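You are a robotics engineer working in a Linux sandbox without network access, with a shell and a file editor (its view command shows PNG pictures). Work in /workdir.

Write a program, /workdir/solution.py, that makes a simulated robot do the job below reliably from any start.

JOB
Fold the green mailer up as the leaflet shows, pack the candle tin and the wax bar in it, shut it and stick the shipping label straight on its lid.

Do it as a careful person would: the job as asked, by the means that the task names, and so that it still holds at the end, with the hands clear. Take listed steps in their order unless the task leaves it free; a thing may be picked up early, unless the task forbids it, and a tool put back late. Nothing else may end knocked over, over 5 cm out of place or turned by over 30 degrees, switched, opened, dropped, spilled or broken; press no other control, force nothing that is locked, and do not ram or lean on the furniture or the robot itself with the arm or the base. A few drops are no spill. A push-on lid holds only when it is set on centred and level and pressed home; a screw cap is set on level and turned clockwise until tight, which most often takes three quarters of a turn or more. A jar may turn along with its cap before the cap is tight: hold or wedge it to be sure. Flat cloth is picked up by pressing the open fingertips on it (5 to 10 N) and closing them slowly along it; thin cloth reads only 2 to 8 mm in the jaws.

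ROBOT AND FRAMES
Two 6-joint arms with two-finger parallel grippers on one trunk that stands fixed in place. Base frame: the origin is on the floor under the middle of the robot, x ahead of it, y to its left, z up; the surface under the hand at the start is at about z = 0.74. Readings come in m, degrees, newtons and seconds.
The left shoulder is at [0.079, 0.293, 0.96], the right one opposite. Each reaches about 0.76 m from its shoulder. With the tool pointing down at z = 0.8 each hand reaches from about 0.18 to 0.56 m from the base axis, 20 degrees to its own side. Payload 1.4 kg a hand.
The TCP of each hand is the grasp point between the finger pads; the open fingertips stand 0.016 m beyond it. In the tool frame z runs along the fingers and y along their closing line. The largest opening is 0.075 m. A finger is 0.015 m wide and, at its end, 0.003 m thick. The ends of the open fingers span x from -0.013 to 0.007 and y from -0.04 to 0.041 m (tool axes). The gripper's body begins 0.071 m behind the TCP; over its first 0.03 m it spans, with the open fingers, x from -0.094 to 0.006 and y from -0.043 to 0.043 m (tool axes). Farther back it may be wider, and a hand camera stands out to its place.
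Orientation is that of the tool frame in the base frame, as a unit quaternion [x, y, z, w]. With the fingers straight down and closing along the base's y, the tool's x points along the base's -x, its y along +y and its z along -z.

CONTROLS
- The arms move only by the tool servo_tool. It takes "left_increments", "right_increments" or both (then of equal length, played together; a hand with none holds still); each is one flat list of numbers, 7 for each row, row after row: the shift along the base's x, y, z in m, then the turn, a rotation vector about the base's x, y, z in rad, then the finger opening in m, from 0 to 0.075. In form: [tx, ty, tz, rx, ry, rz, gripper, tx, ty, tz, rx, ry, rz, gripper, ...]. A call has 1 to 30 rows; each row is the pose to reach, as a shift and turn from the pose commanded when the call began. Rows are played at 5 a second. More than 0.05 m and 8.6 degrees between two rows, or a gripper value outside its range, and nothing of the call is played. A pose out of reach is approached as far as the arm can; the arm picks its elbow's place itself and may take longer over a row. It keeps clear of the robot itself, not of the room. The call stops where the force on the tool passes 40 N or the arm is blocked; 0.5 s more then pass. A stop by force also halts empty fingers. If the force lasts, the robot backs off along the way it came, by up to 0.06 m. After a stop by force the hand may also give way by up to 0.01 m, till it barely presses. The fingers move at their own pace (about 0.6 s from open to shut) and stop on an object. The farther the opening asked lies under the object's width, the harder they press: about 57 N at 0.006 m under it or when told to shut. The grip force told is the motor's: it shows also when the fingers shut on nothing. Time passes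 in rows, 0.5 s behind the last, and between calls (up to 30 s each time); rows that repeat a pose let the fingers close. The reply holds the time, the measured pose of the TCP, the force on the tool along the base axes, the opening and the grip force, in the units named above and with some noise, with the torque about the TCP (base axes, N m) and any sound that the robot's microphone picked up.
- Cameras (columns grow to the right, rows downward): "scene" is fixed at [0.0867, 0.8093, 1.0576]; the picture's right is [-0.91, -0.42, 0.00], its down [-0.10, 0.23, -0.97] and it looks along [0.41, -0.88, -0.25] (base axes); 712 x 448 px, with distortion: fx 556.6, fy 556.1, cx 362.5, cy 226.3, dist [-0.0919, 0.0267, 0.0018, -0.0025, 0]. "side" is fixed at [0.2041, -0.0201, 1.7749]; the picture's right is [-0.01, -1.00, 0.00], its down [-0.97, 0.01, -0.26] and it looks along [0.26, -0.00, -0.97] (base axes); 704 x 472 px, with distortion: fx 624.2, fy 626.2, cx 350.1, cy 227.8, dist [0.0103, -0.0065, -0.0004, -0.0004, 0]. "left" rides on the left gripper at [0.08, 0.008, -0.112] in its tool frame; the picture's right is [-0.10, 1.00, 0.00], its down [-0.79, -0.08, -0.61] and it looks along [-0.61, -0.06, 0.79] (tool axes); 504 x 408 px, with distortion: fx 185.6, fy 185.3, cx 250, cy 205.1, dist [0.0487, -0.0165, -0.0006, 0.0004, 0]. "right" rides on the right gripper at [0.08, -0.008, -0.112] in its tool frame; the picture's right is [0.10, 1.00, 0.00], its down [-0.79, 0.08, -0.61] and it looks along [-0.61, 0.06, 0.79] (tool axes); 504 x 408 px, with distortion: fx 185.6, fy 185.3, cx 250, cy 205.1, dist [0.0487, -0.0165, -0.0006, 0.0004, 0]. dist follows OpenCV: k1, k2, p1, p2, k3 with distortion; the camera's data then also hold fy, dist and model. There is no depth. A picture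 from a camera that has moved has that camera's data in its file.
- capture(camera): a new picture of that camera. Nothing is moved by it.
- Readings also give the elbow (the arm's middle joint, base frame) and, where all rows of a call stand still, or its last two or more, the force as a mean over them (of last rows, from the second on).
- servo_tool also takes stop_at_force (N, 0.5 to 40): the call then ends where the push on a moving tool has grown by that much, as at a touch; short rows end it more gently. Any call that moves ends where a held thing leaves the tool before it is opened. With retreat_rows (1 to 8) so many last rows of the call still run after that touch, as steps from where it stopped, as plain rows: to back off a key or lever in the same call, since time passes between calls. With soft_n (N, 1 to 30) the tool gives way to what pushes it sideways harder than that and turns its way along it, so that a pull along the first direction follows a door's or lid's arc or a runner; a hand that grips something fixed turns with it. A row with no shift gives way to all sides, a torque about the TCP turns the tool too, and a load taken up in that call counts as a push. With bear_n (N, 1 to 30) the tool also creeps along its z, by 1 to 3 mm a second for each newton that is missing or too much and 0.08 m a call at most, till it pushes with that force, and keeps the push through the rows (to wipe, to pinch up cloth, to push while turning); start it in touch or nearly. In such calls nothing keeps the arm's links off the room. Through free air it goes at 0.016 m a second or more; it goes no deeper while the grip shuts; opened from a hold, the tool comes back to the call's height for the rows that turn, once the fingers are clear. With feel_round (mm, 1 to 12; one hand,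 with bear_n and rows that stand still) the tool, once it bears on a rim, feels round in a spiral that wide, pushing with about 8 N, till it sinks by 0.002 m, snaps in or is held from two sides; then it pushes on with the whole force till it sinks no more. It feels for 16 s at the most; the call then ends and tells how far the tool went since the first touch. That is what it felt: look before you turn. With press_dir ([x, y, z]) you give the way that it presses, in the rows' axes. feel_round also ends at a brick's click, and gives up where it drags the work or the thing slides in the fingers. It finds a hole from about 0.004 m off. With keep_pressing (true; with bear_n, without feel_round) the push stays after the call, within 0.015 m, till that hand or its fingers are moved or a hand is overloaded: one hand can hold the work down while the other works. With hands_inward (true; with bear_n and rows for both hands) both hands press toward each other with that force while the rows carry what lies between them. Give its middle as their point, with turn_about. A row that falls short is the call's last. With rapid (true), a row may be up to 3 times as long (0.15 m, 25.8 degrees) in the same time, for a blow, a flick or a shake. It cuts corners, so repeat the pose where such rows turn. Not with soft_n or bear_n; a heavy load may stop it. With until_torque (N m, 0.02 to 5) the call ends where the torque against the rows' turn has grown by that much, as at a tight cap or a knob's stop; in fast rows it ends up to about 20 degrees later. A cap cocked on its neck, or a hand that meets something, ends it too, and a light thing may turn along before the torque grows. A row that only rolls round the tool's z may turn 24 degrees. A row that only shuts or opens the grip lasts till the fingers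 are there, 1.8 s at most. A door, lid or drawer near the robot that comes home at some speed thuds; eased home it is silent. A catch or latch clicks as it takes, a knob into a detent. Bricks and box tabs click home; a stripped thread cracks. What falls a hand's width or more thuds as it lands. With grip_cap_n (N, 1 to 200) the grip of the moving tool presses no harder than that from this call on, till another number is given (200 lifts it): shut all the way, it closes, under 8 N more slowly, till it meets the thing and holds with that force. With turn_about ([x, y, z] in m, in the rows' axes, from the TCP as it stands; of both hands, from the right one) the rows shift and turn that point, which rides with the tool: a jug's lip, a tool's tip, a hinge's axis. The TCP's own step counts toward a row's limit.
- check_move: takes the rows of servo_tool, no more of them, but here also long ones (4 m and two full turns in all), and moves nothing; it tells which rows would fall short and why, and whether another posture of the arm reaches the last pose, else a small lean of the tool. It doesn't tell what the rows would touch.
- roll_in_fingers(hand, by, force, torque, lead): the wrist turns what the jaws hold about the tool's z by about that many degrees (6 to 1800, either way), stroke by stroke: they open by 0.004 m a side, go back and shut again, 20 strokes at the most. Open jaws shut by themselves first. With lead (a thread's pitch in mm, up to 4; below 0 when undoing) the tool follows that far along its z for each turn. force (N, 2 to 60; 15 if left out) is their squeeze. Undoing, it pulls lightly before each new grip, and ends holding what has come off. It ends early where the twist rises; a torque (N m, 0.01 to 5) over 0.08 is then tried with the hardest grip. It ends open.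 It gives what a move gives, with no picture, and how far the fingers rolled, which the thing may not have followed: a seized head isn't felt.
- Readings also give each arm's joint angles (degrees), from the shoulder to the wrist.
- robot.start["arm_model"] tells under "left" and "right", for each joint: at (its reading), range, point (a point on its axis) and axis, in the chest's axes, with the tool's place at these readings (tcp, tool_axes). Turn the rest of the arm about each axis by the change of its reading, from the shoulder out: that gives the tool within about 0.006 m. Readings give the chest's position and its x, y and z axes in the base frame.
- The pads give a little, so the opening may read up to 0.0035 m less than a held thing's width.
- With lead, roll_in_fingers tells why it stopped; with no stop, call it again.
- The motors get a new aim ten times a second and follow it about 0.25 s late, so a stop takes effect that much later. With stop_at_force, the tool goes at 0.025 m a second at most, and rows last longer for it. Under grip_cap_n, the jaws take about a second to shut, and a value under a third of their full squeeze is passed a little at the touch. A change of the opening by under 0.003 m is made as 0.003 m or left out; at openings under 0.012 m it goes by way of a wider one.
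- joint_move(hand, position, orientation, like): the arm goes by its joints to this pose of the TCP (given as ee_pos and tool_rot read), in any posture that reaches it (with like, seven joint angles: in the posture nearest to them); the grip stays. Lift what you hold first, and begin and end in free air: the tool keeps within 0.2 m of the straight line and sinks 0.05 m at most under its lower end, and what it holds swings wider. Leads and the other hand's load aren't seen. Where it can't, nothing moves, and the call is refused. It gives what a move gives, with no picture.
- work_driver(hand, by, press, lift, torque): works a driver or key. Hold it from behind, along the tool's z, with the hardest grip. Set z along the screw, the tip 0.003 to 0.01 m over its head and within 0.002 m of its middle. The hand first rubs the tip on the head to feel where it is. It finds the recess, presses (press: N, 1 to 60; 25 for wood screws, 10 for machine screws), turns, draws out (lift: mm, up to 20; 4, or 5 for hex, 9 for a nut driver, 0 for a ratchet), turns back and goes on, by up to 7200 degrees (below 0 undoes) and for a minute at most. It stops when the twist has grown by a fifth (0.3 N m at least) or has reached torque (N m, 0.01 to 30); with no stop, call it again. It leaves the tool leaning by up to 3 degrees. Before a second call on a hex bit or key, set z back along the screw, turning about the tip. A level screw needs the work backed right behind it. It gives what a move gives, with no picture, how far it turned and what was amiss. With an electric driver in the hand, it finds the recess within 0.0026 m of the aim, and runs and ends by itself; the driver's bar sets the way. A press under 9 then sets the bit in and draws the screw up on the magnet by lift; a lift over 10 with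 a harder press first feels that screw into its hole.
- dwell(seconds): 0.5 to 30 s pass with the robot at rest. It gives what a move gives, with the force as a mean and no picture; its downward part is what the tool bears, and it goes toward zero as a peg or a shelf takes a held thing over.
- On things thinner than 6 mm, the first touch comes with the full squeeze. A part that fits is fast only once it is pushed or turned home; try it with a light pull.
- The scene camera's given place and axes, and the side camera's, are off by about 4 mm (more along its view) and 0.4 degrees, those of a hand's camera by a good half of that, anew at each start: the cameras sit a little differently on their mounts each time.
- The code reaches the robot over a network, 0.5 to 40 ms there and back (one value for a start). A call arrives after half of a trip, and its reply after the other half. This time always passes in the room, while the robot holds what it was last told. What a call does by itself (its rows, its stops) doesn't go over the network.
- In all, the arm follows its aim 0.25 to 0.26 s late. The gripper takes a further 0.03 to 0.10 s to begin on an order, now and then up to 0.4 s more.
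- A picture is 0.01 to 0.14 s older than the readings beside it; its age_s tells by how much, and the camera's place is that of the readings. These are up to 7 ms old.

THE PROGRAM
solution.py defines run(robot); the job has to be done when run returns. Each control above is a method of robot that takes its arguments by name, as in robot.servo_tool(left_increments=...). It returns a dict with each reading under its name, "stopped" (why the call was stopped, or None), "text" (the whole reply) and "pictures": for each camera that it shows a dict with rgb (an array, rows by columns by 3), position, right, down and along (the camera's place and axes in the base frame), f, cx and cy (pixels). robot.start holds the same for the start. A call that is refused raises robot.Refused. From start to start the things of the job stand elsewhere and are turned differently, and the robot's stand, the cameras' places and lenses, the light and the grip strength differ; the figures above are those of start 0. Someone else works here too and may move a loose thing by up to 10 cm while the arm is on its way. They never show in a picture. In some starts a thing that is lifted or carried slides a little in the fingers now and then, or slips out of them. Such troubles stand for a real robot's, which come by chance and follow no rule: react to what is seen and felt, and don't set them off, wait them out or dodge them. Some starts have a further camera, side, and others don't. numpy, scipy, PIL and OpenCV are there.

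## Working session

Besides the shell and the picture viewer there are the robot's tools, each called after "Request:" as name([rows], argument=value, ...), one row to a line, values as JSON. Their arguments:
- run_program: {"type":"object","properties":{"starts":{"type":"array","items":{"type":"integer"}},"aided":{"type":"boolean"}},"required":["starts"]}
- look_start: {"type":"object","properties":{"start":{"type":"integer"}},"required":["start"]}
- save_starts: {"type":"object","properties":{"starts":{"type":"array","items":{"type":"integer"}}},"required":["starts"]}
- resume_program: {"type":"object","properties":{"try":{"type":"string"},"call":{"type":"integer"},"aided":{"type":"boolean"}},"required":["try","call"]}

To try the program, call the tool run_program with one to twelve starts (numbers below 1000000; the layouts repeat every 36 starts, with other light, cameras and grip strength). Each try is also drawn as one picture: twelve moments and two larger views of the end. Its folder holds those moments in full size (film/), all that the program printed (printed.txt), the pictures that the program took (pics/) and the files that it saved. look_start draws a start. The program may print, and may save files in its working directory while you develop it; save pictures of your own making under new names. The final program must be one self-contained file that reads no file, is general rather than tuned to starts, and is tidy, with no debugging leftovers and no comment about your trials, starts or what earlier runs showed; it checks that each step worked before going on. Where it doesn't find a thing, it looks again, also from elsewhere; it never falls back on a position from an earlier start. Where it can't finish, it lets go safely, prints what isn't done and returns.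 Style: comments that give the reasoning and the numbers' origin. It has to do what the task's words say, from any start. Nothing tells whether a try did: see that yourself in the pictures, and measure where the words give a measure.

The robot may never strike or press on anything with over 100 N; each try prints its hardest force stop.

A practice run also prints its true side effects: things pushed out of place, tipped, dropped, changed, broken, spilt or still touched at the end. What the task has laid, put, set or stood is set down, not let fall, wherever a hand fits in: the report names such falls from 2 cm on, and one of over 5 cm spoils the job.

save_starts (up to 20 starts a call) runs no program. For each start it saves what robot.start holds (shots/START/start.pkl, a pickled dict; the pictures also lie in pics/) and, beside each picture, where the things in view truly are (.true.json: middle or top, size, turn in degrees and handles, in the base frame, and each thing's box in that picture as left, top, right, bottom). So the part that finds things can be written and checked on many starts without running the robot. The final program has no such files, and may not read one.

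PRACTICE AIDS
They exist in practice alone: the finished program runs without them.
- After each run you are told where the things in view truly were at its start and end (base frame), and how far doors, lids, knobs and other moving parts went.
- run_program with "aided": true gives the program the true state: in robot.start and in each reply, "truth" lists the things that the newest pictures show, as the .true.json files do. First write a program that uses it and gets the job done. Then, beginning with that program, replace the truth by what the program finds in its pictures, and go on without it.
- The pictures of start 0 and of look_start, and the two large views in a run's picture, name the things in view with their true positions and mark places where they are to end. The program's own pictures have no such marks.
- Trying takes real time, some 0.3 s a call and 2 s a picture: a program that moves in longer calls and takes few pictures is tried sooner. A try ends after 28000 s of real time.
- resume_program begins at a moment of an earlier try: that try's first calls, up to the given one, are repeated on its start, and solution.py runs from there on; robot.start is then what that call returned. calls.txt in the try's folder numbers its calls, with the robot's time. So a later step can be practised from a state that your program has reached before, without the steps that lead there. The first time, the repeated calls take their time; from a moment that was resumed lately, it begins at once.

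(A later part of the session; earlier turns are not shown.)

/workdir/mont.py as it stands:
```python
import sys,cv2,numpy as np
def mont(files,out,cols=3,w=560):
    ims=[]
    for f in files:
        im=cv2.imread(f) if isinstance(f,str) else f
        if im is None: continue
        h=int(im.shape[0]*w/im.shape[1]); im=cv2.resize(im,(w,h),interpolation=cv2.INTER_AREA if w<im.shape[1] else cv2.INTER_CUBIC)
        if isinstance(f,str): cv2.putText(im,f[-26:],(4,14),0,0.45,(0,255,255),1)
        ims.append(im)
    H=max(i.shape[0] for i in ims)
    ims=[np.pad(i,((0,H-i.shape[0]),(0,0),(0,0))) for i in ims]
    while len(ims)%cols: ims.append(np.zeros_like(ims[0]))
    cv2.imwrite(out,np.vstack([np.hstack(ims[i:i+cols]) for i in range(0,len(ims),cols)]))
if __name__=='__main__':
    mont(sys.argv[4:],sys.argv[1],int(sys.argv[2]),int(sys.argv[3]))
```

```bash
cd /workdir && cat src/a_model.py src/c_move.py
```

```text
"""Fold the green mailer, pack it, shut it and label it.

Lengths are in mm and angles in degrees, except at the robot's interface.  The box frame has
its origin under the middle of the floor panel, u towards the lid, v to the left, z up.
"""
import re
from collections import namedtuple

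import cv2
import numpy as np
from scipy.ndimage import map_coordinates
from scipy.spatial.transform import Rotation

L, R = "left", "right"
SIGN = {L: 1, R: -1}
OTHER = {L: R, R: L}
X, Y, Z = np.eye(3)
TABLE = 740.0


class Trouble(Exception):
    """A step did not work and could not be put right."""


def vec(*a):
    return np.array(a, float)


def unit(a):
    return a / np.linalg.norm(a, axis=-1, keepdims=True)


def sin(a):
    return np.sin(np.radians(a))


def cos(a):
    return np.cos(np.radians(a))


def rot(v):
    """Matrix of a rotation vector in degrees."""
    return cv2.Rodrigues(np.radians(v))[0]


def rotvec(m):
    return np.degrees(Rotation.from_matrix(m).as_rotvec())


# ------------------------------------------------------------------------------ the blank

def blank_panels():
    """(name, parent, point on the crease, direction away from it, outline) of each panel.

    The outlines were measured in rectified hand-camera pictures of the flat blank.
    """
    def whole(half):
        return half + [(u, -v) for u, v in half[::-1]]

    panels = [
        ("floor", None, (0, 0), (1, 0), whole([(46.5, 93), (-46.5, 93)])),
        ("front", "floor", (-46.5, 0), (-1, 0),
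         whole([(-46.5, 90), (-109.5, 90), (-109.5, 11), (-101, 7), (-98.5, 0.1)])),
        ("back", "floor", (46.5, 0), (1, 0), whole([(109.5, 90), (46.5, 90)])),
        ("lid", "back", (109.5, 0), (1, 0), whole([(199, 82.5), (109.5, 82.5)])),
        ("tuck", "lid", (199, 0), (1, 0),
         whole([(255, 57), (253.5, 64.7), (249, 71), (242.7, 75.5), (235, 77), (199, 77)])),
    ]
    ear = [(106, 90), (106, 108), (91, 132), (52, 132), (50, 128), (50, 90)]
    wing = [(191, 82.5), (173, 136), (148, 136), (136, 127), (125, 115), (116, 100), (111, 82.5)]
    for side, s in SIGN.items():
        for name, parent, v0, outline in (
                ("front ear", "front", 90, [(-u, v) for u, v in ear[::-1]]),
                ("back ear", "back", 90, ear),
                ("wing", "lid", 82.5, wing),
                ("outer", "floor", 93, [(48, 93), (48, 156), (-48, 156), (-48, 93)]),
                ("top", side + " outer", 156, [(44, 156), (44, 163), (-44, 163), (-44, 156)]),
                ("inner", side + " top", 163, [(44, 163), (41.5, 224), (-41.5, 224), (-44, 163)])):
            panels.append((f"{side} {name}", parent, (0, s * v0), (0, s),
                           [(u, s * v) for u, v in outline[::s]]))
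    return panels


PANELS = blank_panels()
PANEL = {p[0]: k for k, p in enumerate(PANELS)}
HALF_CARD = 1.5
CHART_ZERO = 260


def blank_chart():
    """The flat blank as a picture of panel numbers, a pixel a mm, -1 where there is no card."""
    chart = np.full((2 * CHART_ZERO, 2 * CHART_ZERO), -1, np.int16)
    for k, panel in enumerate(PANELS):
        corners = np.round((np.array(panel[4])[:, ::-1] + CHART_ZERO) * 16).astype(np.int32)
        cv2.fillPoly(chart, [corners], k, shift=4)
    return chart


def blank_rim(spacing=4.0):
    """Points along the panels' borders: panel number, place and outward direction."""
    rim = []
    for k, panel in enumerate(PANELS):
        corners = np.c_[panel[4], np.zeros(len(panel[4]))]
        for a, b in zip(corners, np.roll(corners, -1, 0)):
            n = int(np.linalg.norm(b - a) / spacing)
            rim += [(k, a + (b - a) * (i + 1) / (n + 1), np.cross(unit(b - a), Z))
                    for i in range(n if n > 1 else 0)]
    return [np.array(column) for column in zip(*rim)]


CHART = blank_chart()
RIM_PANEL, RIM, RIM_OUT = blank_rim()


def panel_poses(box, creases):
    """Rotation and shift that take each panel from the flat blank into the base frame."""
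    turn = rot(box[5] * Z) @ rot(vec(box[3], box[4], 0))
    turns, shifts = [turn], [box[:3] + HALF_CARD * turn[:, 2]]
    for (_, parent, point, (du, dv), _), angle in zip(PANELS[1:], creases):
        k, point = PANEL[parent], vec(*point, 0)
        turns.append(turns[k] @ rot(angle * vec(dv, -du, 0)))
        shifts.append(shifts[k] + (turns[k] - turns[-1]) @ point)
    return np.array(turns), np.array(shifts)


def meets_card(eye, rays, poses):
    """Which of these lines of sight meet the card."""
    hit = np.zeros(len(rays), bool)
    for k, (turn, shift) in enumerate(zip(*poses)):
        start, way = (eye - shift) @ turn, rays @ turn
        for face in (-HALF_CARD, HALF_CARD):
            far = (face - start[2]) / (way[:, 2] + 1e-12)
            uv = start[:2] + far[:, None] * way[:, :2] + CHART_ZERO + 0.5
            uv = np.clip(uv, 0, 2 * CHART_ZERO - 1).astype(int)
            hit |= (far > 0) & (CHART[uv[:, 0], uv[:, 1]] == k)
    return hit


# ------------------------------------------------------------------------------ the arms

TIP = vec(0, 0, 16)


def joint_axes(hand, place, turn):
    """Axes of the six joints and a point on each, with the tool at this pose.

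    The link lengths are those of the robot's arm model; the elbow is always up.
    """
    shoulder = vec(60, 300 * SIGN[hand], 960)
    wrist = place + turn @ vec(-44, 0, -166.6)
    out = unit((wrist - shoulder) * vec(1, 1, 0))
    across = np.cross(Z, out)
    down = unit(turn[:, 2] - (turn[:, 2] @ across) * across)
    upper, lower = shoulder + 20 * out, wrist - 74 * down
    span = np.linalg.norm(lower - upper)
    bend = np.arccos(np.clip((264 ** 2 + span ** 2 - 252.2 ** 2) / (2 * 264 * span), -1, 1))
    elbow = upper + 264 * rot(-np.degrees(bend) * across) @ unit(lower - upper)
    axes = [Z, across, across, across, np.cross(down, across), turn[:, 2]]
    return np.array(axes), np.array([shoulder, upper, elbow, lower, wrist, wrist])


def bent(axes, points, errors):
    """Rotation and shift of the hand when the joints are off by these errors."""
    turn, shift = np.eye(3), np.zeros(3)
    for axis, point, error in list(zip(axes, points, errors))[::-1]:
        step = rot(axis * error)
        turn, shift = step @ turn, step @ (shift - point) + point
    return turn, shift


def strain(axes, points, tip, force):
    """By how much the soft joints lag their command when the fingertips push with this force."""
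    stiffness = vec(4, 3.5, 2.5, 0.35, 0.3, 0.16)  # N m a degree, from the readings under load
    return np.cross(axes, tip - points) @ force / 1000 / stiffness


def overshot(hand, place, turn, force):
    """The command that makes the fingertips push with this force at this pose."""
    axes, points = joint_axes(hand, place, turn)
    extra, shift = bent(axes, points, strain(axes, points, place + turn @ TIP, force))
    return extra @ place + shift, extra @ turn


# ------------------------------------------------------------------------------ moving

# TCP, orientation, opening, and the force in N that the fingertips push with there.
Way = namedtuple("Way", "place turn gap load")


def tool(hand, side=0, ahead=0, twist=0):
    """Orientation of a hand that points down, its wrist leaning to its own side and back.

    With twist 0 the jaws close along v and the fingers' broad backs face the lid; with twist 90
    they close along u and the backs face the other hand.
    """
    s = SIGN[hand]
    return rot(-ahead * Y) @ rot(-s * side * X) @ rot(-s * twist * Z) @ np.diag([-1.0, 1, -1])


class Frame:
    """A level frame on the table: where the box is, or where it is to be."""

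    def __init__(self, x, y, yaw=0.0, lift=0.0):
        self.origin, self.yaw, self.turn = vec(x, y, TABLE + lift), yaw, rot(yaw * Z)
        self.u, self.v = self.turn[:, 0], self.turn[:, 1]

    def at(self, u, v, z=0):
        return self.origin + self.turn @ vec(u, v, z)

    def local(self, point):
        return (point - self.origin) @ self.turn

    def shifted(self, u=0, v=0, z=0):
        x, y, height = self.at(u, v, z)
        return Frame(x, y, self.yaw, height - TABLE)

    def pose(self, point, turn, gap, part=TIP, load=(0, 0, 0)):
        """Waypoint that has this part of the tool at this point."""
        return Way(self.at(*point) - self.turn @ turn @ part, self.turn @ turn, gap,
                   self.turn @ vec(*load))


class Rig:
    """The robot's controls, in true poses."""

    def __init__(self, robot):
        self.robot, self.belief = robot, Belief()
        self.read, self.force, self.width, self.holds = {}, {}, {}, {}
        self.clicks = 0
        self.note(robot.start)
        self.aim = {hand: (*self.read[hand], self.width[hand]) for hand in SIGN}
        self.goal = {hand: Way(*self.aim[hand], np.zeros(3)) for hand in SIGN}
        self.fixed = [name for name in robot.start["pictures"] if name not in SIGN]

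    def note(self, reply):
        self.reply = reply
        self.clicks += "click" in str(reply.get("heard"))
        for hand in SIGN:
            self.read[hand] = (1000 * vec(*reply[hand + "_ee_pos"]),
                               Rotation.from_quat(reply[hand + "_tool_rot"]).as_matrix())
            self.force[hand] = vec(*reply[hand + "_force"])
            self.width[hand] = 1000 * reply[hand + "_finger_gap"]

    def point(self, hand, part=TIP):
        """Where this part of the tool truly is."""
        place, turn = self.belief.true_pose(hand, *self.read[hand], self.goal[hand].load)
        return place + turn @ part

    def box(self):
        return Frame(self.belief["x"], self.belief["y"], self.belief["yaw"])

    def play(self, ways, step=30.0, **options):
        """Take the hands through these waypoints, as read, together; tells if they got through."""
        rows = {hand: [self.aim[hand]] for hand in ways}
        for goals in zip(*ways.values()):
            self.goal.update(zip(ways, goals))
            legs = {}
            for hand, goal in zip(ways, goals):
                place, turn = overshot(hand, goal.place, goal.turn, goal.load)
                last = rows[hand][-1]
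                legs[hand] = place - last[0], rotvec(turn @ last[1].T), goal.gap - last[2]
            count = 1 + int(max(max(np.linalg.norm(shift) / step, np.linalg.norm(turn) / 7)
                                for shift, turn, _ in legs.values()))
            for hand, (shift, turn, opening) in legs.items():
                place, first, gap = rows[hand][-1]
                rows[hand] += [(place + f * shift, rot(f * turn) @ first, gap + f * opening)
                               for f in np.arange(1, count + 1) / count]
        return self.send({hand: rows[hand][1:] for hand in ways}, options)

    def send(self, rows, options):
        """Play these (place, turn, opening) rows, in as many calls as it takes."""
        while any(rows.values()):
            for hand in rows:
                place, turn, _ = self.aim[hand]
                options[hand + "_increments"] = [
                    float(x) for row in rows[hand][:30]
                    for x in (*(row[0] - place) / 1000, *np.radians(rotvec(row[1] @ turn.T)),
                              np.clip(row[2] / 1000, 0, 0.075))]
                self.aim[hand] = rows[hand][:30][-1]
            self.note(self.robot.servo_tool(**options))
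            stop, done = self.reply["stopped"], 30
            if stop:  # both arms now take their measured pose for their command
                wanted = dict(self.aim)
                self.aim = {hand: (*self.read[hand], self.aim[hand][2]) for hand in SIGN}
                row = re.search(r"row (\d+) \((\w+) hand\): the held thing left", stop)
                if not row or row[2] in self.holds:
                    self.goal = {hand: Way(*self.aim[hand], np.zeros(3)) for hand in SIGN}
                    return False
                # Card that was only caught between the jaws has come free: go on.
                count, done = len(next(iter(rows.values()))), max(0, int(row[1]) - 2)
                rows = {hand: rows.get(hand, [wanted[hand]] * count) for hand in SIGN}
            rows = {hand: rows[hand][done:] for hand in rows}
        return True

    def as_read(self, hand, way):
        return Way(*self.belief.read_pose(hand, way.place, way.turn, way.load), way.gap, way.load)

    def move(self, ways, **options):
        """Take the hands through these true waypoints: {hand: [Way, ...]}."""
        return self.play({hand: [self.as_read(hand, way) for way in ways[hand]] for hand in ways},
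                         **options)

    def nudge(self, hand, shift=0.0, **changes):
        """Go on from the last waypoint by this shift, or with another gap or load."""
        goal = self.goal[hand]
        return self.play({hand: [goal._replace(place=goal.place + shift, **changes)]})

    def settle(self, goals, rounds=2):
        """Go to these poses in free air, and make up for what the joints' friction leaves undone."""
        goals = {hand: self.as_read(hand, way) for hand, way in goals.items()}
        self.play({hand: [way] for hand, way in goals.items()})
        for _ in range(rounds):
            ways = {}
            for hand, way in goals.items():
                shift, twist = way.place - self.read[hand][0], rotvec(way.turn @ self.read[hand][1].T)
                if np.linalg.norm(shift) > 1.2 or np.linalg.norm(twist) > 1:
                    ways[hand] = [way._replace(place=self.goal[hand].place + 0.8 * shift.clip(-12, 12),
                                               turn=rot(0.8 * twist.clip(-4, 4)) @ self.goal[hand].turn)]
            if ways:
                self.play(ways)

    def press(self, hand, force, step=1.5, most=21):
        """Lower a hand in small steps till it touches, then press down with this force."""
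        for _ in range(int(most / step)):
            self.nudge(hand, -step * Z)
            if self.force[hand][2] > 6.5:  # going down through free air reads 2 to 4 N
                place, turn = self.read[hand]
                return self.play({hand: [Way(place, turn, self.goal[hand].gap, -force * Z)]})
        return False

    def picture(self, camera):
        pic = Picture(camera, self.robot.capture(camera=camera)["pictures"][camera])
        if camera in SIGN:
            self.belief.take_in(pic, *self.read[camera], self.goal[camera].load)
        else:
            self.belief.take_in(pic)
        return pic

    def look(self, *cameras, slid=0.0):
        """Fit the box in new pictures; it may have slid by so many mm since the last ones."""
        self.belief.loosen("box", vec(slid, slid, 0, 0, 0, slid / 3))
        pics = [self.picture(camera) for camera in cameras]
        self.belief.fit(pics)
        return pics
```

```bash
cd /workdir && cat src/d_job.py; cat lab.py; cat solution.py; cat show.sh; cat dry.py
```

```text
# ------------------------------------------------------------------------------ the job

SHUT = 3  # opening at which the fingers act as one without squeezing each other
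LEANING = 68  # the front wall, while the sides are rolled: from 76 on its ears prop the wall tops
CORNER = vec(6, 0, 16)  # of the fingertips, on the side away from their broad backs


class Job(Rig):

    def find_box(self):
        pics = [self.picture(camera) for camera in self.fixed]
        (x, y, yaw), _ = find_blank(pics)
        self.belief.expect("box", (x, y, TABLE, 0, 0, yaw), (8, 8, 0.3, 0.2, 0.2, 3))
        self.belief.fit(pics)
        self.look(L)
        self.look(R)

    def drag(self, goal):
        """Slide the flat blank with a fingertip on each outer wall."""
        def spots(f, z, load=(0, 0, 0)):
            return {h: f.pose((0, SIGN[h] * 125, z), tool(h, 10, 0, 30), SHUT, load=load) for h in SIGN}

        self.move({h: [way] for h, way in spots(self.box(), 45).items()})
        self.look(L, R)
        f = self.box()
        self.settle(spots(f, 8), 1)
        for hand in SIGN:
            self.press(hand, 8)
        shift, turn = goal.origin - f.origin, goal.yaw - f.yaw
        ways = {}
        for hand in SIGN:
            start, ways[hand] = self.goal[hand], []
            for share in np.linspace(0, 1, 8):
                swing = (rot(share * turn * Z) - np.eye(3)) @ f.v * SIGN[hand] * 125
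                way = unit(shift + np.radians(turn) * np.cross(Z, f.v) * SIGN[hand] * 125)
                ways[hand].append(start._replace(place=start.place + share * shift + swing,
                                                 load=start.load + 6 * way))
        self.play(ways, step=8)
        st('drag', L, R)  #dbg
        self.play({h: [self.goal[h]._replace(load=0 * Z)] for h in SIGN})
        self.play({h: [self.goal[h]._replace(place=self.goal[h].place + 35 * Z)] for h in SIGN})
        self.belief.expect("box", (*goal.origin, 0, 0, goal.yaw), (8, 8, 0.3, 0.2, 0.2, 3))
        self.look(L, R, *self.fixed)

    def wall_grip(self, f, wall, floor=0, load=(0, 0, 0), gap=0, hand=R):
        """A hand's hold on the front wall, with wall and floor at these angles to the table."""
        _, v, up = self.holds.get(hand, ("front", 45 * SIGN[hand], 36))
        point = vec(46.5, v, HALF_CARD) - 93 * vec(cos(floor), 0, -sin(floor)) - up * vec(cos(wall), 0, -sin(wall))
        return f.pose(point, tool(hand, 38, 90 - wall, 90), gap, CORNER, load)

    def side_grip(self, f, load=(0, 0, 0)):
        """The left hand's hold on the left side wall."""
        _, u, up = self.holds[L]
        return f.pose((u, 90, up), tool(L), 0, load=load)

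    def follow(self, *cameras):
        """The box is where the hand holds it; pictures tell the rest."""
        (hand, (wall, along, up)), = self.holds.items()
        across = self.point(hand, Y) - self.point(hand, 0 * Y)
        if wall == "front":
            across *= SIGN[hand]
            yaw, angle = np.degrees(np.arctan2(across[1], across[0])), np.degrees(np.arccos(across[2]))
            origin = self.point(hand, CORNER) - rot(yaw * Z) @ vec(-46.5 - up * cos(angle), along, 0)
            origin[2] = TABLE
            self.belief.expect("front", angle, 2)
        else:
            yaw = np.degrees(np.arctan2(-across[0], across[1]))
            origin = self.point(hand) - rot(yaw * Z) @ vec(along, 90, up)
        self.belief.expect("box", (*origin, 0, 0, yaw), (4, 4, 2, 1.5, 1.5, 2))
        self.look(*cameras)

    def let_go(self, hand):
        del self.holds[hand]
        self.nudge(hand, load=0 * Z, gap=26)
        self.nudge(hand, -55 * self.goal[hand].turn[:, 2])

    def prise_ear(self):
        """Bend the right front ear up by its edge, while the left hand holds the floor down."""
        hold, turn, pad = tool(L, 32, 0, 30), tool(R, 10), vec(0, -15, 16)
        f = self.box()
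        self.move({L: [f.pose((0, 25, 30), hold, SHUT)], R: [f.pose((-73, -139, 20), turn, 30, pad)]})
        self.look(L, R, slid=2)
        self.settle({L: self.box().pose((0, 25, 8), hold, SHUT)}, 1)
        self.press(L, 15)
        self.look(R, slid=2)
        f = self.box()
        self.settle({R: f.pose((-73, -136.5, 4), turn, 30, pad)})
        self.press(R, 5, 1)
        start, pull = self.goal[R], self.goal[L]._replace(load=-15 * Z - 7 * f.v)
        self.play({L: [pull._replace(place=pull.place - 19 * f.v)]}, step=3)
        st('pull', R, L)  #dbg

        def edge(angle, push, down=0):
            along = cos(angle) * f.v - sin(angle) * Z
            return start._replace(place=start.place + 42 * (f.v - along), load=push * along - down * Z)

        self.play({R: [edge(0, 17, 6)]}, step=6)
        st('pre', R, L)  #dbg
        self.play({R: [edge(angle, 17) for angle in (0, 3, 6, 10, 15, 20, 25, 30, 35, 40, 45, 50)]}, step=3)
        st('e50', R, L)  #dbg
        self.nudge(L, 12 * f.v, load=-17 * Z)
        self.play({R: [edge(35, 8), edge(25, 0)]}, step=8)
        self.nudge(R, -18 * f.v + 15 * Z)
        self.belief.expect("right front ear", 17, 8)
        self.look(R, slid=5)
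        mark()  #dbg

    def start_front(self):
        """Raise the front wall by its ear until it stays clear of the table."""
        def pad(f, reach, wall=0, gap=24, height=None):
            point = vec(-32, -90 - reach * cos(42), reach * sin(42) if height is None else height)
            return f.pose(vec(-46.5, 0, 0) + rot(wall * Y) @ point, 
                          rot(wall * Y) @ tool(R, 45) @ rot(-(3 + wall / 3) * Y), gap, vec(0, -gap / 2, 16),
                          wall / 8 * vec(sin(wall), 0, cos(wall)))

        f = self.box()
        self.settle({R: pad(f, 70, height=6)})
        self.move({R: [pad(f, 50, height=3.5), pad(f, 25, height=6), pad(f, 18, height=9)]}, step=8)
        st('under', R, L)  #dbg
        self.move({R: [pad(f, 18, gap=6)]})
        self.nudge(R, gap=0)
        st('grip', R, L)  #dbg
        snap(R)  #dbg
        self.move({R: [pad(f, 18, wall, 0) for wall in (12, 24, 36, 50)]})
        st('w55', R, L)  #dbg
        snap('scene')  #dbg
        self.move({R: [pad(f, 18, wall, 0) for wall in (35, 18)]})
        self.nudge(R, gap=20)
        self.nudge(R, -35 * self.goal[R].turn[:, 2])
        st('off', R, L)  #dbg
        self.belief.expect("front", 22, 8)
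        self.belief.expect("right front ear", 20, 10)

    def take_front(self, upto):
        """Hook a finger behind the front wall's edge, push the wall up and grip it."""
        turn = tool(R, 38, 10, 90)

        def pad(f, angle, depth, push=0, gap=70):
            along, across = vec(cos(angle), 0, -sin(angle)), vec(sin(angle), 0, cos(angle))
            return f.pose(vec(-46.5, -45, 0) - 63 * along, turn, gap, vec(6, gap / 2, 16 - depth),
                          push * along + (1.5 + angle / 22) * across * (depth > 0))

        angle = self.belief["front"]
        self.move({R: [pad(self.box().shifted(-8, -50), angle, -45), pad(self.box().shifted(-8), angle, -20)]})
        self.look(R, "scene", slid=4)
        mark()  #dbg
        f, angle = self.box(), self.belief["front"]
        if angle < 8:
            raise Trouble("the front wall stayed down")
        depth = min(63 * sin(angle) - 3, 12)
        self.settle({R: pad(f.shifted(-8), angle, depth)._replace(load=0 * Z)}, 1)
        steps = [(a, depth, 7, 70) for a in (angle, angle + 5, 30, 37, 45) if angle <= a <= 45]
        steps += [(55, 17, 4, 60), (upto - 12, 22, 0, 45), (upto - 4, 26, 0, 28), (upto, 28, 0, 14)]
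        self.move({R: [pad(f, max(a, angle), *rest) for a, *rest in steps]}, step=7)
        st('s80', R)  #dbg
        self.move({R: [self.wall_grip(f, upto, gap=4)]})
        self.grip_front(R)

    def grip_front(self, hand):
        self.play({hand: [self.goal[hand]._replace(gap=0)]}, grip_cap_n=200)
        st('grip', hand)  #dbg
        _, v, z = self.box().local(self.point(hand, CORNER))
        self.holds[hand] = "front", v, z

    def raise_front(self):
        self.take_front(80)
        self.nudge(L, load=0 * Z)
        self.nudge(L, 25 * Z + 10 * self.box().v)
        self.follow(L, R, *self.fixed)
        mark()  #dbg

    def raise_back(self):
        """Hold the lid down and carry the floor up and over it."""
        f, hold = self.box(), tool(L, 45, 0, 45)
        self.move({L: [f.pose((155, 50, 30), hold, SHUT)]})
        self.settle({L: f.pose((155, 50, 10), hold, SHUT)}, 1)
        self.press(L, 18)

        def over(floor, pushing=True):
            along, across = vec(cos(floor), 0, -sin(floor)), vec(sin(floor), 0, cos(floor))
            return self.wall_grip(f, 80 + 0.22 * floor, floor, 3 * along + pushing * floor / 13 * across)

        self.move({R: [over(a) for a in (15, 30, 45, 60, 75, 90)]})
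        st('b90', R, L)  #dbg
        snap('scene')  #dbg
        self.move({R: [over(a) for a in (102, 112)]})
        st('b114', R, L)  #dbg
        snap('scene')  #dbg
        self.move({R: [over(a, False) for a in (100, 85, 70, 55)]})
        self.nudge(L, load=0 * Z)
        self.play({L: [self.goal[L]._replace(place=self.goal[L].place + shift)
                       for shift in (15 * Z + 10 * f.v, 60 * Z + 130 * f.v)]})
        st('off', R, L)  #dbg
        self.move({R: [over(a, False) for a in (40, 20)] + [self.wall_grip(f, 80)]})
        self.move({R: [self.wall_grip(f, a, load=(70 - a) / 7 * Z) for a in (92, 104, 117)]})
        st('over', R)  #dbg
        self.move({R: [self.wall_grip(f, a, load=-3 * Z) for a in (104, 90, LEANING)]})
        st('back', R)  #dbg
        self.belief.expect("back", 49, 8)
        self.belief.loosen("lid", 5)
        self.follow(L, *self.fixed)
        mark()  #dbg

    def fold_ears(self, hand):
        """Push both ears of a side round with one fingertip, far enough for them to stay."""
        s = SIGN[hand]
        for wall, end in (("front", -1), ("back", 1)):
            def behind(ear, reach=33, off=6, force=0, up=0):
                angle = self.belief[wall] + (end > 0) * min(ear / 6, 6)
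                hinge, inward = vec(end * cos(angle), 0, sin(angle)), vec(-end * sin(angle), 0, cos(angle))
                along, face = cos(ear) * s * Y + sin(ear) * inward, sin(ear) * s * Y - cos(ear) * inward
                point = vec(end * 46.5, s * 90, up) + (20 if end > 0 else 26) * hinge + reach * along + off * face
                turn = tool(hand, 42, min(25, ear / 2.4)) if end > 0 else tool(hand, 28, max(0, 18 - ear / 5), -90)
                return self.frame().pose(point, turn, SHUT, load=-force * face)

            off, up = (26, 9) if end > 0 else (20, 4)
            self.move({hand: [behind(0, 70, 20, up=55)]})
            self.follow(hand, *self.fixed)
            self.move({hand: [behind(0, reach, off, up=up) for reach in (60, 26)]})
            trace({hand: [behind(ear, force=1 + ear / 50) for ear in range(0, 141 if end > 0 else 121 if hand == L else 161, 20)]}, hand[0].upper() + wall[0] + 'e', 'F', 'B', hand[0].upper() + 'wing', step=10)
            self.move({hand: [behind(90), behind(70, off=14), behind(60, 45, 25, up=50)]})
            self.belief.expect(f"{hand} {wall} ear", 68, 8)
        mark()  #dbg

    def frame(self):
        """Like box, for a box that may be held above the table."""
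        return self.box().shifted(z=self.belief["z"] - TABLE)

    def finger(self, f, hand, v, z, lean, gap=SHUT, push=(0, 0)):
        """The tip of the inner finger at this place across a side wall."""
        s = SIGN[hand]
        return f.pose((-5, s * v, z), tool(hand, lean), gap, vec(0, -s * gap / 2, 16), (0, s * push[0], push[1]))

    def raise_left(self):
        """Lift the box, and set it down with the left flap on a finger."""
        f = self.box()
        self.move({R: [self.wall_grip(f.shifted(z=115), 66)], L: [self.finger(f, L, 265, 70, 45)]})
        self.move({L: [self.finger(f, L, v, 28, 45) for v in (265, 200)]})
        trace({R: [self.wall_grip(f.shifted(z=z), LEANING) for z in (78, 46, 20, 8, 7, 7)],
               L: [self.finger(f, L, *row) for row in ((185, 25, 45), (165, 25, 45), (150, 28, 45), (138, 38, 45),
                                                       (120, 50, 42), (99, 56, 38, SHUT, (-2, 0)))]}, 'Lout', 'Lfe', 'Lbe', 'F')
        self.land(R)
        self.move({R: [self.wall_grip(self.box(), 84, load=-4 * Z)]})

    def land(self, hand):
        self.press(hand, 4, 2)
        st('landed', hand)  #dbg
        self.follow()

    def raise_right(self):
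        """Raise the right flap in the air, above whatever stands beside the box."""
        f, low = self.frame(), self.box().shifted(z=6)
        self.move({R: [self.finger(f, R, v, z, 45) for v, z in ((265, 70), (265, -55), (205, -55))]})
        trace({R: [self.finger(f, R, v, z, 45) for v, z in ((200, -25), (185, 0), (165, 17), (150, 27), (138, 35), (120, 47))]}, 'Rout', 'Rfe', 'Rbe', 'F')
        self.move({R: [self.finger(g, R, 99, 53, 38, push=(-2, 0)) for g in (f, low)],
                   L: [self.side_grip(f), self.side_grip(low)]})
        self.land(L)

    def roll(self, hand):
        """Roll the inner wall over the ears, and click its tab into the floor."""
        f, H = self.box(), hand[0].upper()
        names = H + 'out', H + 'top', H + 'in', H + 'fe', H + 'be', 'F'
        mark()  #dbg
        trace({hand: [self.finger(f, hand, *row) for row in (
            (99, 110, 35, SHUT, (-2, 0)), (74, 108, 30, SHUT, (-2, 0)), (56, 98, 22, 50, (-2, 0)),
            (46, 76, 16, 63, (-1, -1)), (45, 60, 12, 62), (45, 46, 10, 57), (48, 34, 7, 51))]}, *names, step=10)
        if hand == L:
            self.move({R: [self.wall_grip(f, LEANING, load=-4 * Z)]})
        trace({hand: [self.finger(f, hand, *row) for row in (
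            (54, 22, 4, 43), (62, 15, 1, 34), (72, 15, 0, 24), (79, 19, -1, 17), (84, 24, -2, 11))]}, *names[:3], step=8)
        self.play({hand: [self.goal[hand]._replace(gap=0)]}, grip_cap_n=6)
        clicks = self.clicks
        for _ in range(5):
            self.nudge(hand, -3 * Z, load=-7 * Z)
            st('down', hand)  #dbg
            if self.clicks > clicks:
                break
        else:
            raise Trouble(f"the {hand} tab did not click")
        for part, angle in (("outer", 89.5), ("top", 80), ("inner", 99), ("front ear", 89), ("back ear", 89)):
            self.belief.expect(f"{hand} {part}", angle, 1)

    def left_side(self):
        self.move({R: [self.wall_grip(Frame(380, self.belief["y"]), LEANING, load=-3 * Z)]})
        self.follow()
        self.fold_ears(L)
        self.follow(L, *self.fixed)
        self.raise_left()
        self.roll(L)
        self.take_left()

    def take_left(self):
        self.nudge(L, load=0 * Z, gap=22)
        self.follow()
        trace({R: [self.wall_grip(self.box(), a, load=-6 * Z) for a in (80, 86, 91)]}, 'F', 'Ltop')
        self.move({R: [self.wall_grip(self.box(), 89, load=-2 * Z)]})
        self.follow(L, *self.fixed)
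        self.settle({L: self.box().pose((-8, 90, 25), tool(L), 20)}, 1)
        self.play({L: [self.goal[L]._replace(gap=0)]}, grip_cap_n=30)
        u, _, z = self.box().local(self.point(L))
        self.let_go(R)
        self.holds[L] = "side", u, z
        self.belief.expect("front", 89, 1)
        st('hand', L, R)  #dbg
        mark()  #dbg

    def right_side(self):
        f = self.box().shifted(z=135)
        self.move({L: [self.side_grip(f)], R: [f.pose((-80, -160, 80), tool(R, 30, 10, 0), SHUT)]})
        self.follow()
        self.fold_ears(R)
        self.follow(R, *self.fixed)
        self.raise_right()
        self.roll(R)
        self.nudge(R, load=0 * Z, gap=26)
        self.nudge(R, 75 * Z)
        self.follow(R, *self.fixed)
        mark()  #dbg
"""development wrapper: builds the sources, logs, keeps pictures"""
import glob,sys,pickle,os,re
for _f in sorted(glob.glob('/workdir/src/*.py')): exec(compile(open(_f).read(),_f,'exec'))
np.set_printoptions(precision=1,suppress=True,linewidth=200)
DRY=False; TRUTH={}; RIG=None
SH={'green mailer ':'','left':'L','right':'R',' front ear':'fe',' back ear':'be',' inner wall':'in',' outer wall':'out',' wall top':'top',' lid wing':'wing','front wall':'F','back wall':'B','tuck flap':'tuck',' inner':'in',' outer':'out',' top':'top',' wing':'wing','front':'F','back':'B'}
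def short(n):
    for k,v in SH.items(): n=n.replace(k,v)
    return n
LONG={short(n):n for n in PANEL}
def ints(a): return '('+' '.join('%.0f'%x for x in a)+')'
def state(rig,now):
    B=rig.belief; o=[]
    for s,n in list(LONG.items())[1:]:
        t=now.get(s,{}).get('now'); e=B[n]
        if abs(e)>1.5 or (t is not None and abs(t)>1.5): o.append('%s=%.0f'%(s,e)+('' if t is None else '/%.0f'%t)+('?' if B.spread(n)>3 else ''))
    m=now.get('green mailer'); b=B['box']
    return ' '.join(o)+' box'+ints(b-[0,0,TABLE,0,0,0])+('' if not m else '/'+ints([*(1000*vec(*m['centre'])-[0,0,741.5]),m['tilt'],m['yaw']+90]))
def tstate(now):
    m=now.get('green mailer')
    return ' '.join('%s=%.0f'%(s,t['now']) for s,t in now.items() if abs(t.get('now',0))>1.5)+('' if not m else ' '+ints([*(1000*vec(*m['centre'])-[0,0,741.5]),m['tilt'],m['yaw']+90]))
def line():
    f=sys._getframe()
    while f and ('c_move' in f.f_code.co_filename or 'lab.py' in f.f_code.co_filename or 'dry.py' in f.f_code.co_filename or f.f_code.co_filename=='<string>'): f=f.f_back
    return '%s:%d'%(f.f_code.co_name,f.f_lineno) if f else ''
def overlay(B,pic,name):
    k=2 if pic.camera in SIGN else 3
    im=cv2.resize(pic.rgb[:,:,::-1],None,fx=k,fy=k,interpolation=cv2.INTER_CUBIC); T,S=B.poses()
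    pa,pt,_=B.outline(pic); P=np.einsum('nij,nj->ni',T[pa],pt)+S[pa]
    for p in pic.project(P): cv2.circle(im,tuple(int(x) for x in (p+0.5)*k),1,(0,0,255),-1)
    if pic.camera not in SIGN:
        c=(pic.project(B['box'][:3]+50*Z)*k).astype(int); x=np.clip(c[0]-504,0,im.shape[1]-1008); y=np.clip(c[1]-408,0,im.shape[0]-816); im=im[y:y+816,x:x+1008]
    os.makedirs('ov',exist_ok=True); cv2.imwrite('ov/%s.jpg'%name,im)
class Spy:
    def __init__(s,robot): s.r=robot; s.start=robot.start; s.Refused=robot.Refused; s.n=0; s.now={}; s.fresh={}
    def __getattr__(s,name):
        def call(**kw):
            r=getattr(s.r,name)(**kw); s.n+=1
            if r.get('truth'):
                s.now={short(t['name']):t for t in r['truth']}; TRUTH.update(s.now); s.fresh.update(s.now)
            if name!='capture':
                s.fresh=dict(s.now)
                ex={k:v for k,v in r.items() if not k.startswith(('chest','truth','pictures','text','time','stopped','stops so')) and not k.endswith(('_ee_pos','_tool_rot','force','_torque','_gap','angles','_elbow','z of')) and v}
                if ex: print('  EXTRA',s.n,line(),str(ex)[:170])
                if r['stopped']: print('  STOP',s.n,line(),r['stopped'][11:80])
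            return r
        return call
_fit=Belief.fit
def fit(self,pics):
    if DRY or not pics: return 999
    before=pickle.dumps((self.x,self.cov,self.posture)); n=_fit(self,pics); s=RIG.robot
    print('  see',s.n,line(),''.join(p.camera[:2] for p in pics),n,state(RIG,s.fresh))
    for p in pics: overlay(self,p,'%03d_%s'%(s.n,p.camera))
    pickle.dump((before,[(p.camera,p.rgb,p.focal,p.centre,p.read,getattr(p,'joints',None),getattr(p,'strain',None)) for p in pics],dict(s.fresh)),open('ov/%03d.pkl'%s.n,'wb'))
    return n
Belief.fit=fit
def st(tag,*hands):
    r=RIG; f=r.box(); o=[]
    for h in hands: o.append('%s%s lag%s F%s g%.0f'%(h[0],ints(f.local(r.point(h))),ints(r.goal[h].place-r.read[h][0]),ints(r.force[h]),r.width[h]))
    print(tag,r.robot.n,*o,'|',tstate(r.robot.now))
def snap(*cams):
    """pictures that are only looked at"""
    if DRY: return
    for c in cams or RIG.fixed:
        p=Picture(c,RIG.robot.capture(camera=c)['pictures'][c])
        if c in SIGN: p.joints=joint_axes(c,*RIG.read[c]); p.strain=strain(*p.joints,RIG.read[c][0],RIG.goal[c].load)
        p.turn,p.eye=RIG.belief.camera_pose(p,RIG.belief.x); overlay(RIG.belief,p,'%03d_%s'%(RIG.robot.n,c))
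    print('  snap',RIG.robot.n,tstate(RIG.robot.fresh))
def mark():
    """state for resuming after the last call"""
    if not DRY: pickle.dump({k:v for k,v in RIG.__dict__.items() if k not in('robot','reply')},open('mark%03d.pkl'%RIG.robot.n,'wb')); print('MARK',RIG.robot.n)
def begin(robot,resume=None,cls=None):
    global RIG
    cls=cls or globals().get('Job',Rig)
    if not DRY: sys.stdout=open('log.txt','w',buffering=1)
    spy=Spy(robot)
    if resume:
        RIG=cls.__new__(cls); RIG.__dict__.update(pickle.load(open(glob.glob('/workdir/runs/%03d_*/mark%03d.pkl'%resume)[0],'rb'))); RIG.robot=spy; spy.n=resume[1]
        if 'holds' not in RIG.__dict__: RIG.holds={R:('front',*RIG.hold[:2])} if 'hold' in RIG.__dict__ else {}; RIG.clicks=0
        if DRY: robot.st={h:(RIG.aim[h][0]/1000,RIG.aim[h][1],RIG.aim[h][2]/1000) for h in SIGN}
    else: RIG=cls(spy)
    return RIG
def trace(ways,*names,**kw):
    """like move, a call for each waypoint, with one short line each"""
    r=RIG
    for i in range(len(next(iter(ways.values())))):
        r.move({h:[w[i]] for h,w in ways.items()},**kw); f=r.box(); now=r.robot.now; m=now.get('green mailer')
        print(' t',r.robot.n,*['%s%s F%s'%(h[0],ints(r.frame().local(r.point(h))),ints(r.force[h])) for h in ways],*['%s=%.0f'%(n,now[n]['now']) for n in names if n in now],'' if not m else ints([*(1000*vec(*m['centre'])-[0,0,741.5]),m['tilt'],m['yaw']+90]))
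import sys; sys.path.insert(0,'/workdir')
from lab import *
def run(robot):
    r=begin(robot,(60,156))
    r.roll(L); r.take_left(); r.right_side()
#!/bin/bash
# show.sh ncols pattern... : log of the newest run, and a montage of its overlays
cd /workdir; R=${RUN:-$(./last.sh)}; echo $R; [ -z "$NOLOG" ] && { cat $R/log.txt | tail -${TAIL:-200}; grep -A12 Traceback $R/printed.txt | tail -3; }
N=$1; shift; F=""; for p in "$@"; do F="$F $(ls $R/ov/*$p*.jpg)"; done; [ -n "$F" ] && python3 mont.py v/a.png $N $((${W:-1500}/$N)) $F; true
"""dry run: follows the commands exactly and reports reach and collision margins"""
import sys,pickle,numpy as np,kin
from scipy.spatial.transform import Rotation as Rot
S,X=pickle.load(open('/workdir/spheres.pkl','rb'))
X=X.copy(); X[:,3]=np.maximum(X[:,3],[12 if s[0]=='hand' and abs(s[1][2])>40 else 0 for s in S])
def spheres(h,p,R,g):
    q,F,m=kin.ik(h,p,R)
    return np.array([F[l][0]+F[l][1]@(c[:3]/1000+[0,sh*g/2,0]) for (l,_,_,sh),c in zip(S,X)]),q,m
RAD=X[:,3]/1000
from cfit0 import X0
def margins(st):
    a,qa,ma=spheres('left',*st['left']); b,qb,mb=spheres('right',*st['right'])
    arm=(np.linalg.norm(a[:,None]-b,axis=-1)-RAD[:,None]-RAD).min()*1000
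    r0=X0[:,3]/1000
    body=[(np.maximum(c[:,0]-r0-0.152,c[:,2]-r0-0.9)).min()*1000 for c in(a,b)]
    PL=np.array([[x,y,-70] for x in(-20,-90) for y in(-78,78)])/1000
    HW=np.array([[x,y,-52] for x in(6,-94) for y in(-43,43)]+[[100,0,-122]])/1000; tab=[]
    for i,h in enumerate(('left','right')):
        c=st[h][0]+PL@st[h][1].T; body[i]=min(body[i],np.maximum(c[:,0]-0.152,c[:,2]-0.92).min()*1000)
        tab.append((st[h][0]+HW@st[h][1].T)[:,2].min()*1000-745)
    return dict(jl=ma,jr=mb,arm=arm,bl=body[0],br=body[1],tl=tab[0],tr=tab[1]),qa,qb
class Fake:
    class Refused(Exception): pass
    def __init__(s,n):
        s.start=pickle.load(open(f'/workdir/shots/{n}/start.pkl','rb')); s.n=0
        s.st={h:(np.array(s.start[h+'_ee_pos']),Rot.from_quat(s.start[h+'_tool_rot']).as_matrix(),0.075) for h in('left','right')}
    def rep(s):
        r=dict(s.start); r['stopped']=None
        for h,(p,R,g) in s.st.items():
            r[h+'_ee_pos']=list(p); r[h+'_tool_rot']=Rot.from_matrix(R).as_quat(); r[h+'_finger_gap']=max(g,0.0025); r[h+'_force']=[0,0,30 if (p+R[:,2]*0.016)[2]-abs(R[2,1])*g/2<0.746 else 0]
        r.pop('arm_model'); r['heard']='click'; return r
    def servo_tool(s,**kw):
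        s.n+=1; st0=dict(s.st); worst={}
        rows={h:np.reshape(kw[h+'_increments'],(-1,7)) for h in s.st if h+'_increments' in kw}
        for i in range(len(next(iter(rows.values())))):
            for h,r in rows.items(): s.st[h]=(st0[h][0]+r[i,:3],Rot.from_rotvec(r[i,3:6]).as_matrix()@st0[h][1],r[i,6])
            m,qa,qb=margins(s.st)
            for k,v in m.items():
                if v<4 and v<worst.get(k,(9,))[0]: worst[k]=(round(v),i,(qa if k=='jl' else qb).round().tolist() if k[0]=='j' else '')
        if worst and (lab.line(),set(worst))!=getattr(s,'was',0): print('DRY',lab.line(),worst,file=sys.stderr); s.was=(lab.line(),set(worst))
        return s.rep()
    def dwell(s,**kw): return s.rep()
    def capture(s,camera): return s.rep()
if __name__=='__main__':
    import os,io,lab; lab.DRY=True; lab.Belief.choose=lambda *a,**k:None
    f=Fake(int(sys.argv[1])); import solution; os.chdir('/tmp'); sys.stdout=io.StringIO(); solution.run(f); print('calls',f.n,file=sys.stderr)
```

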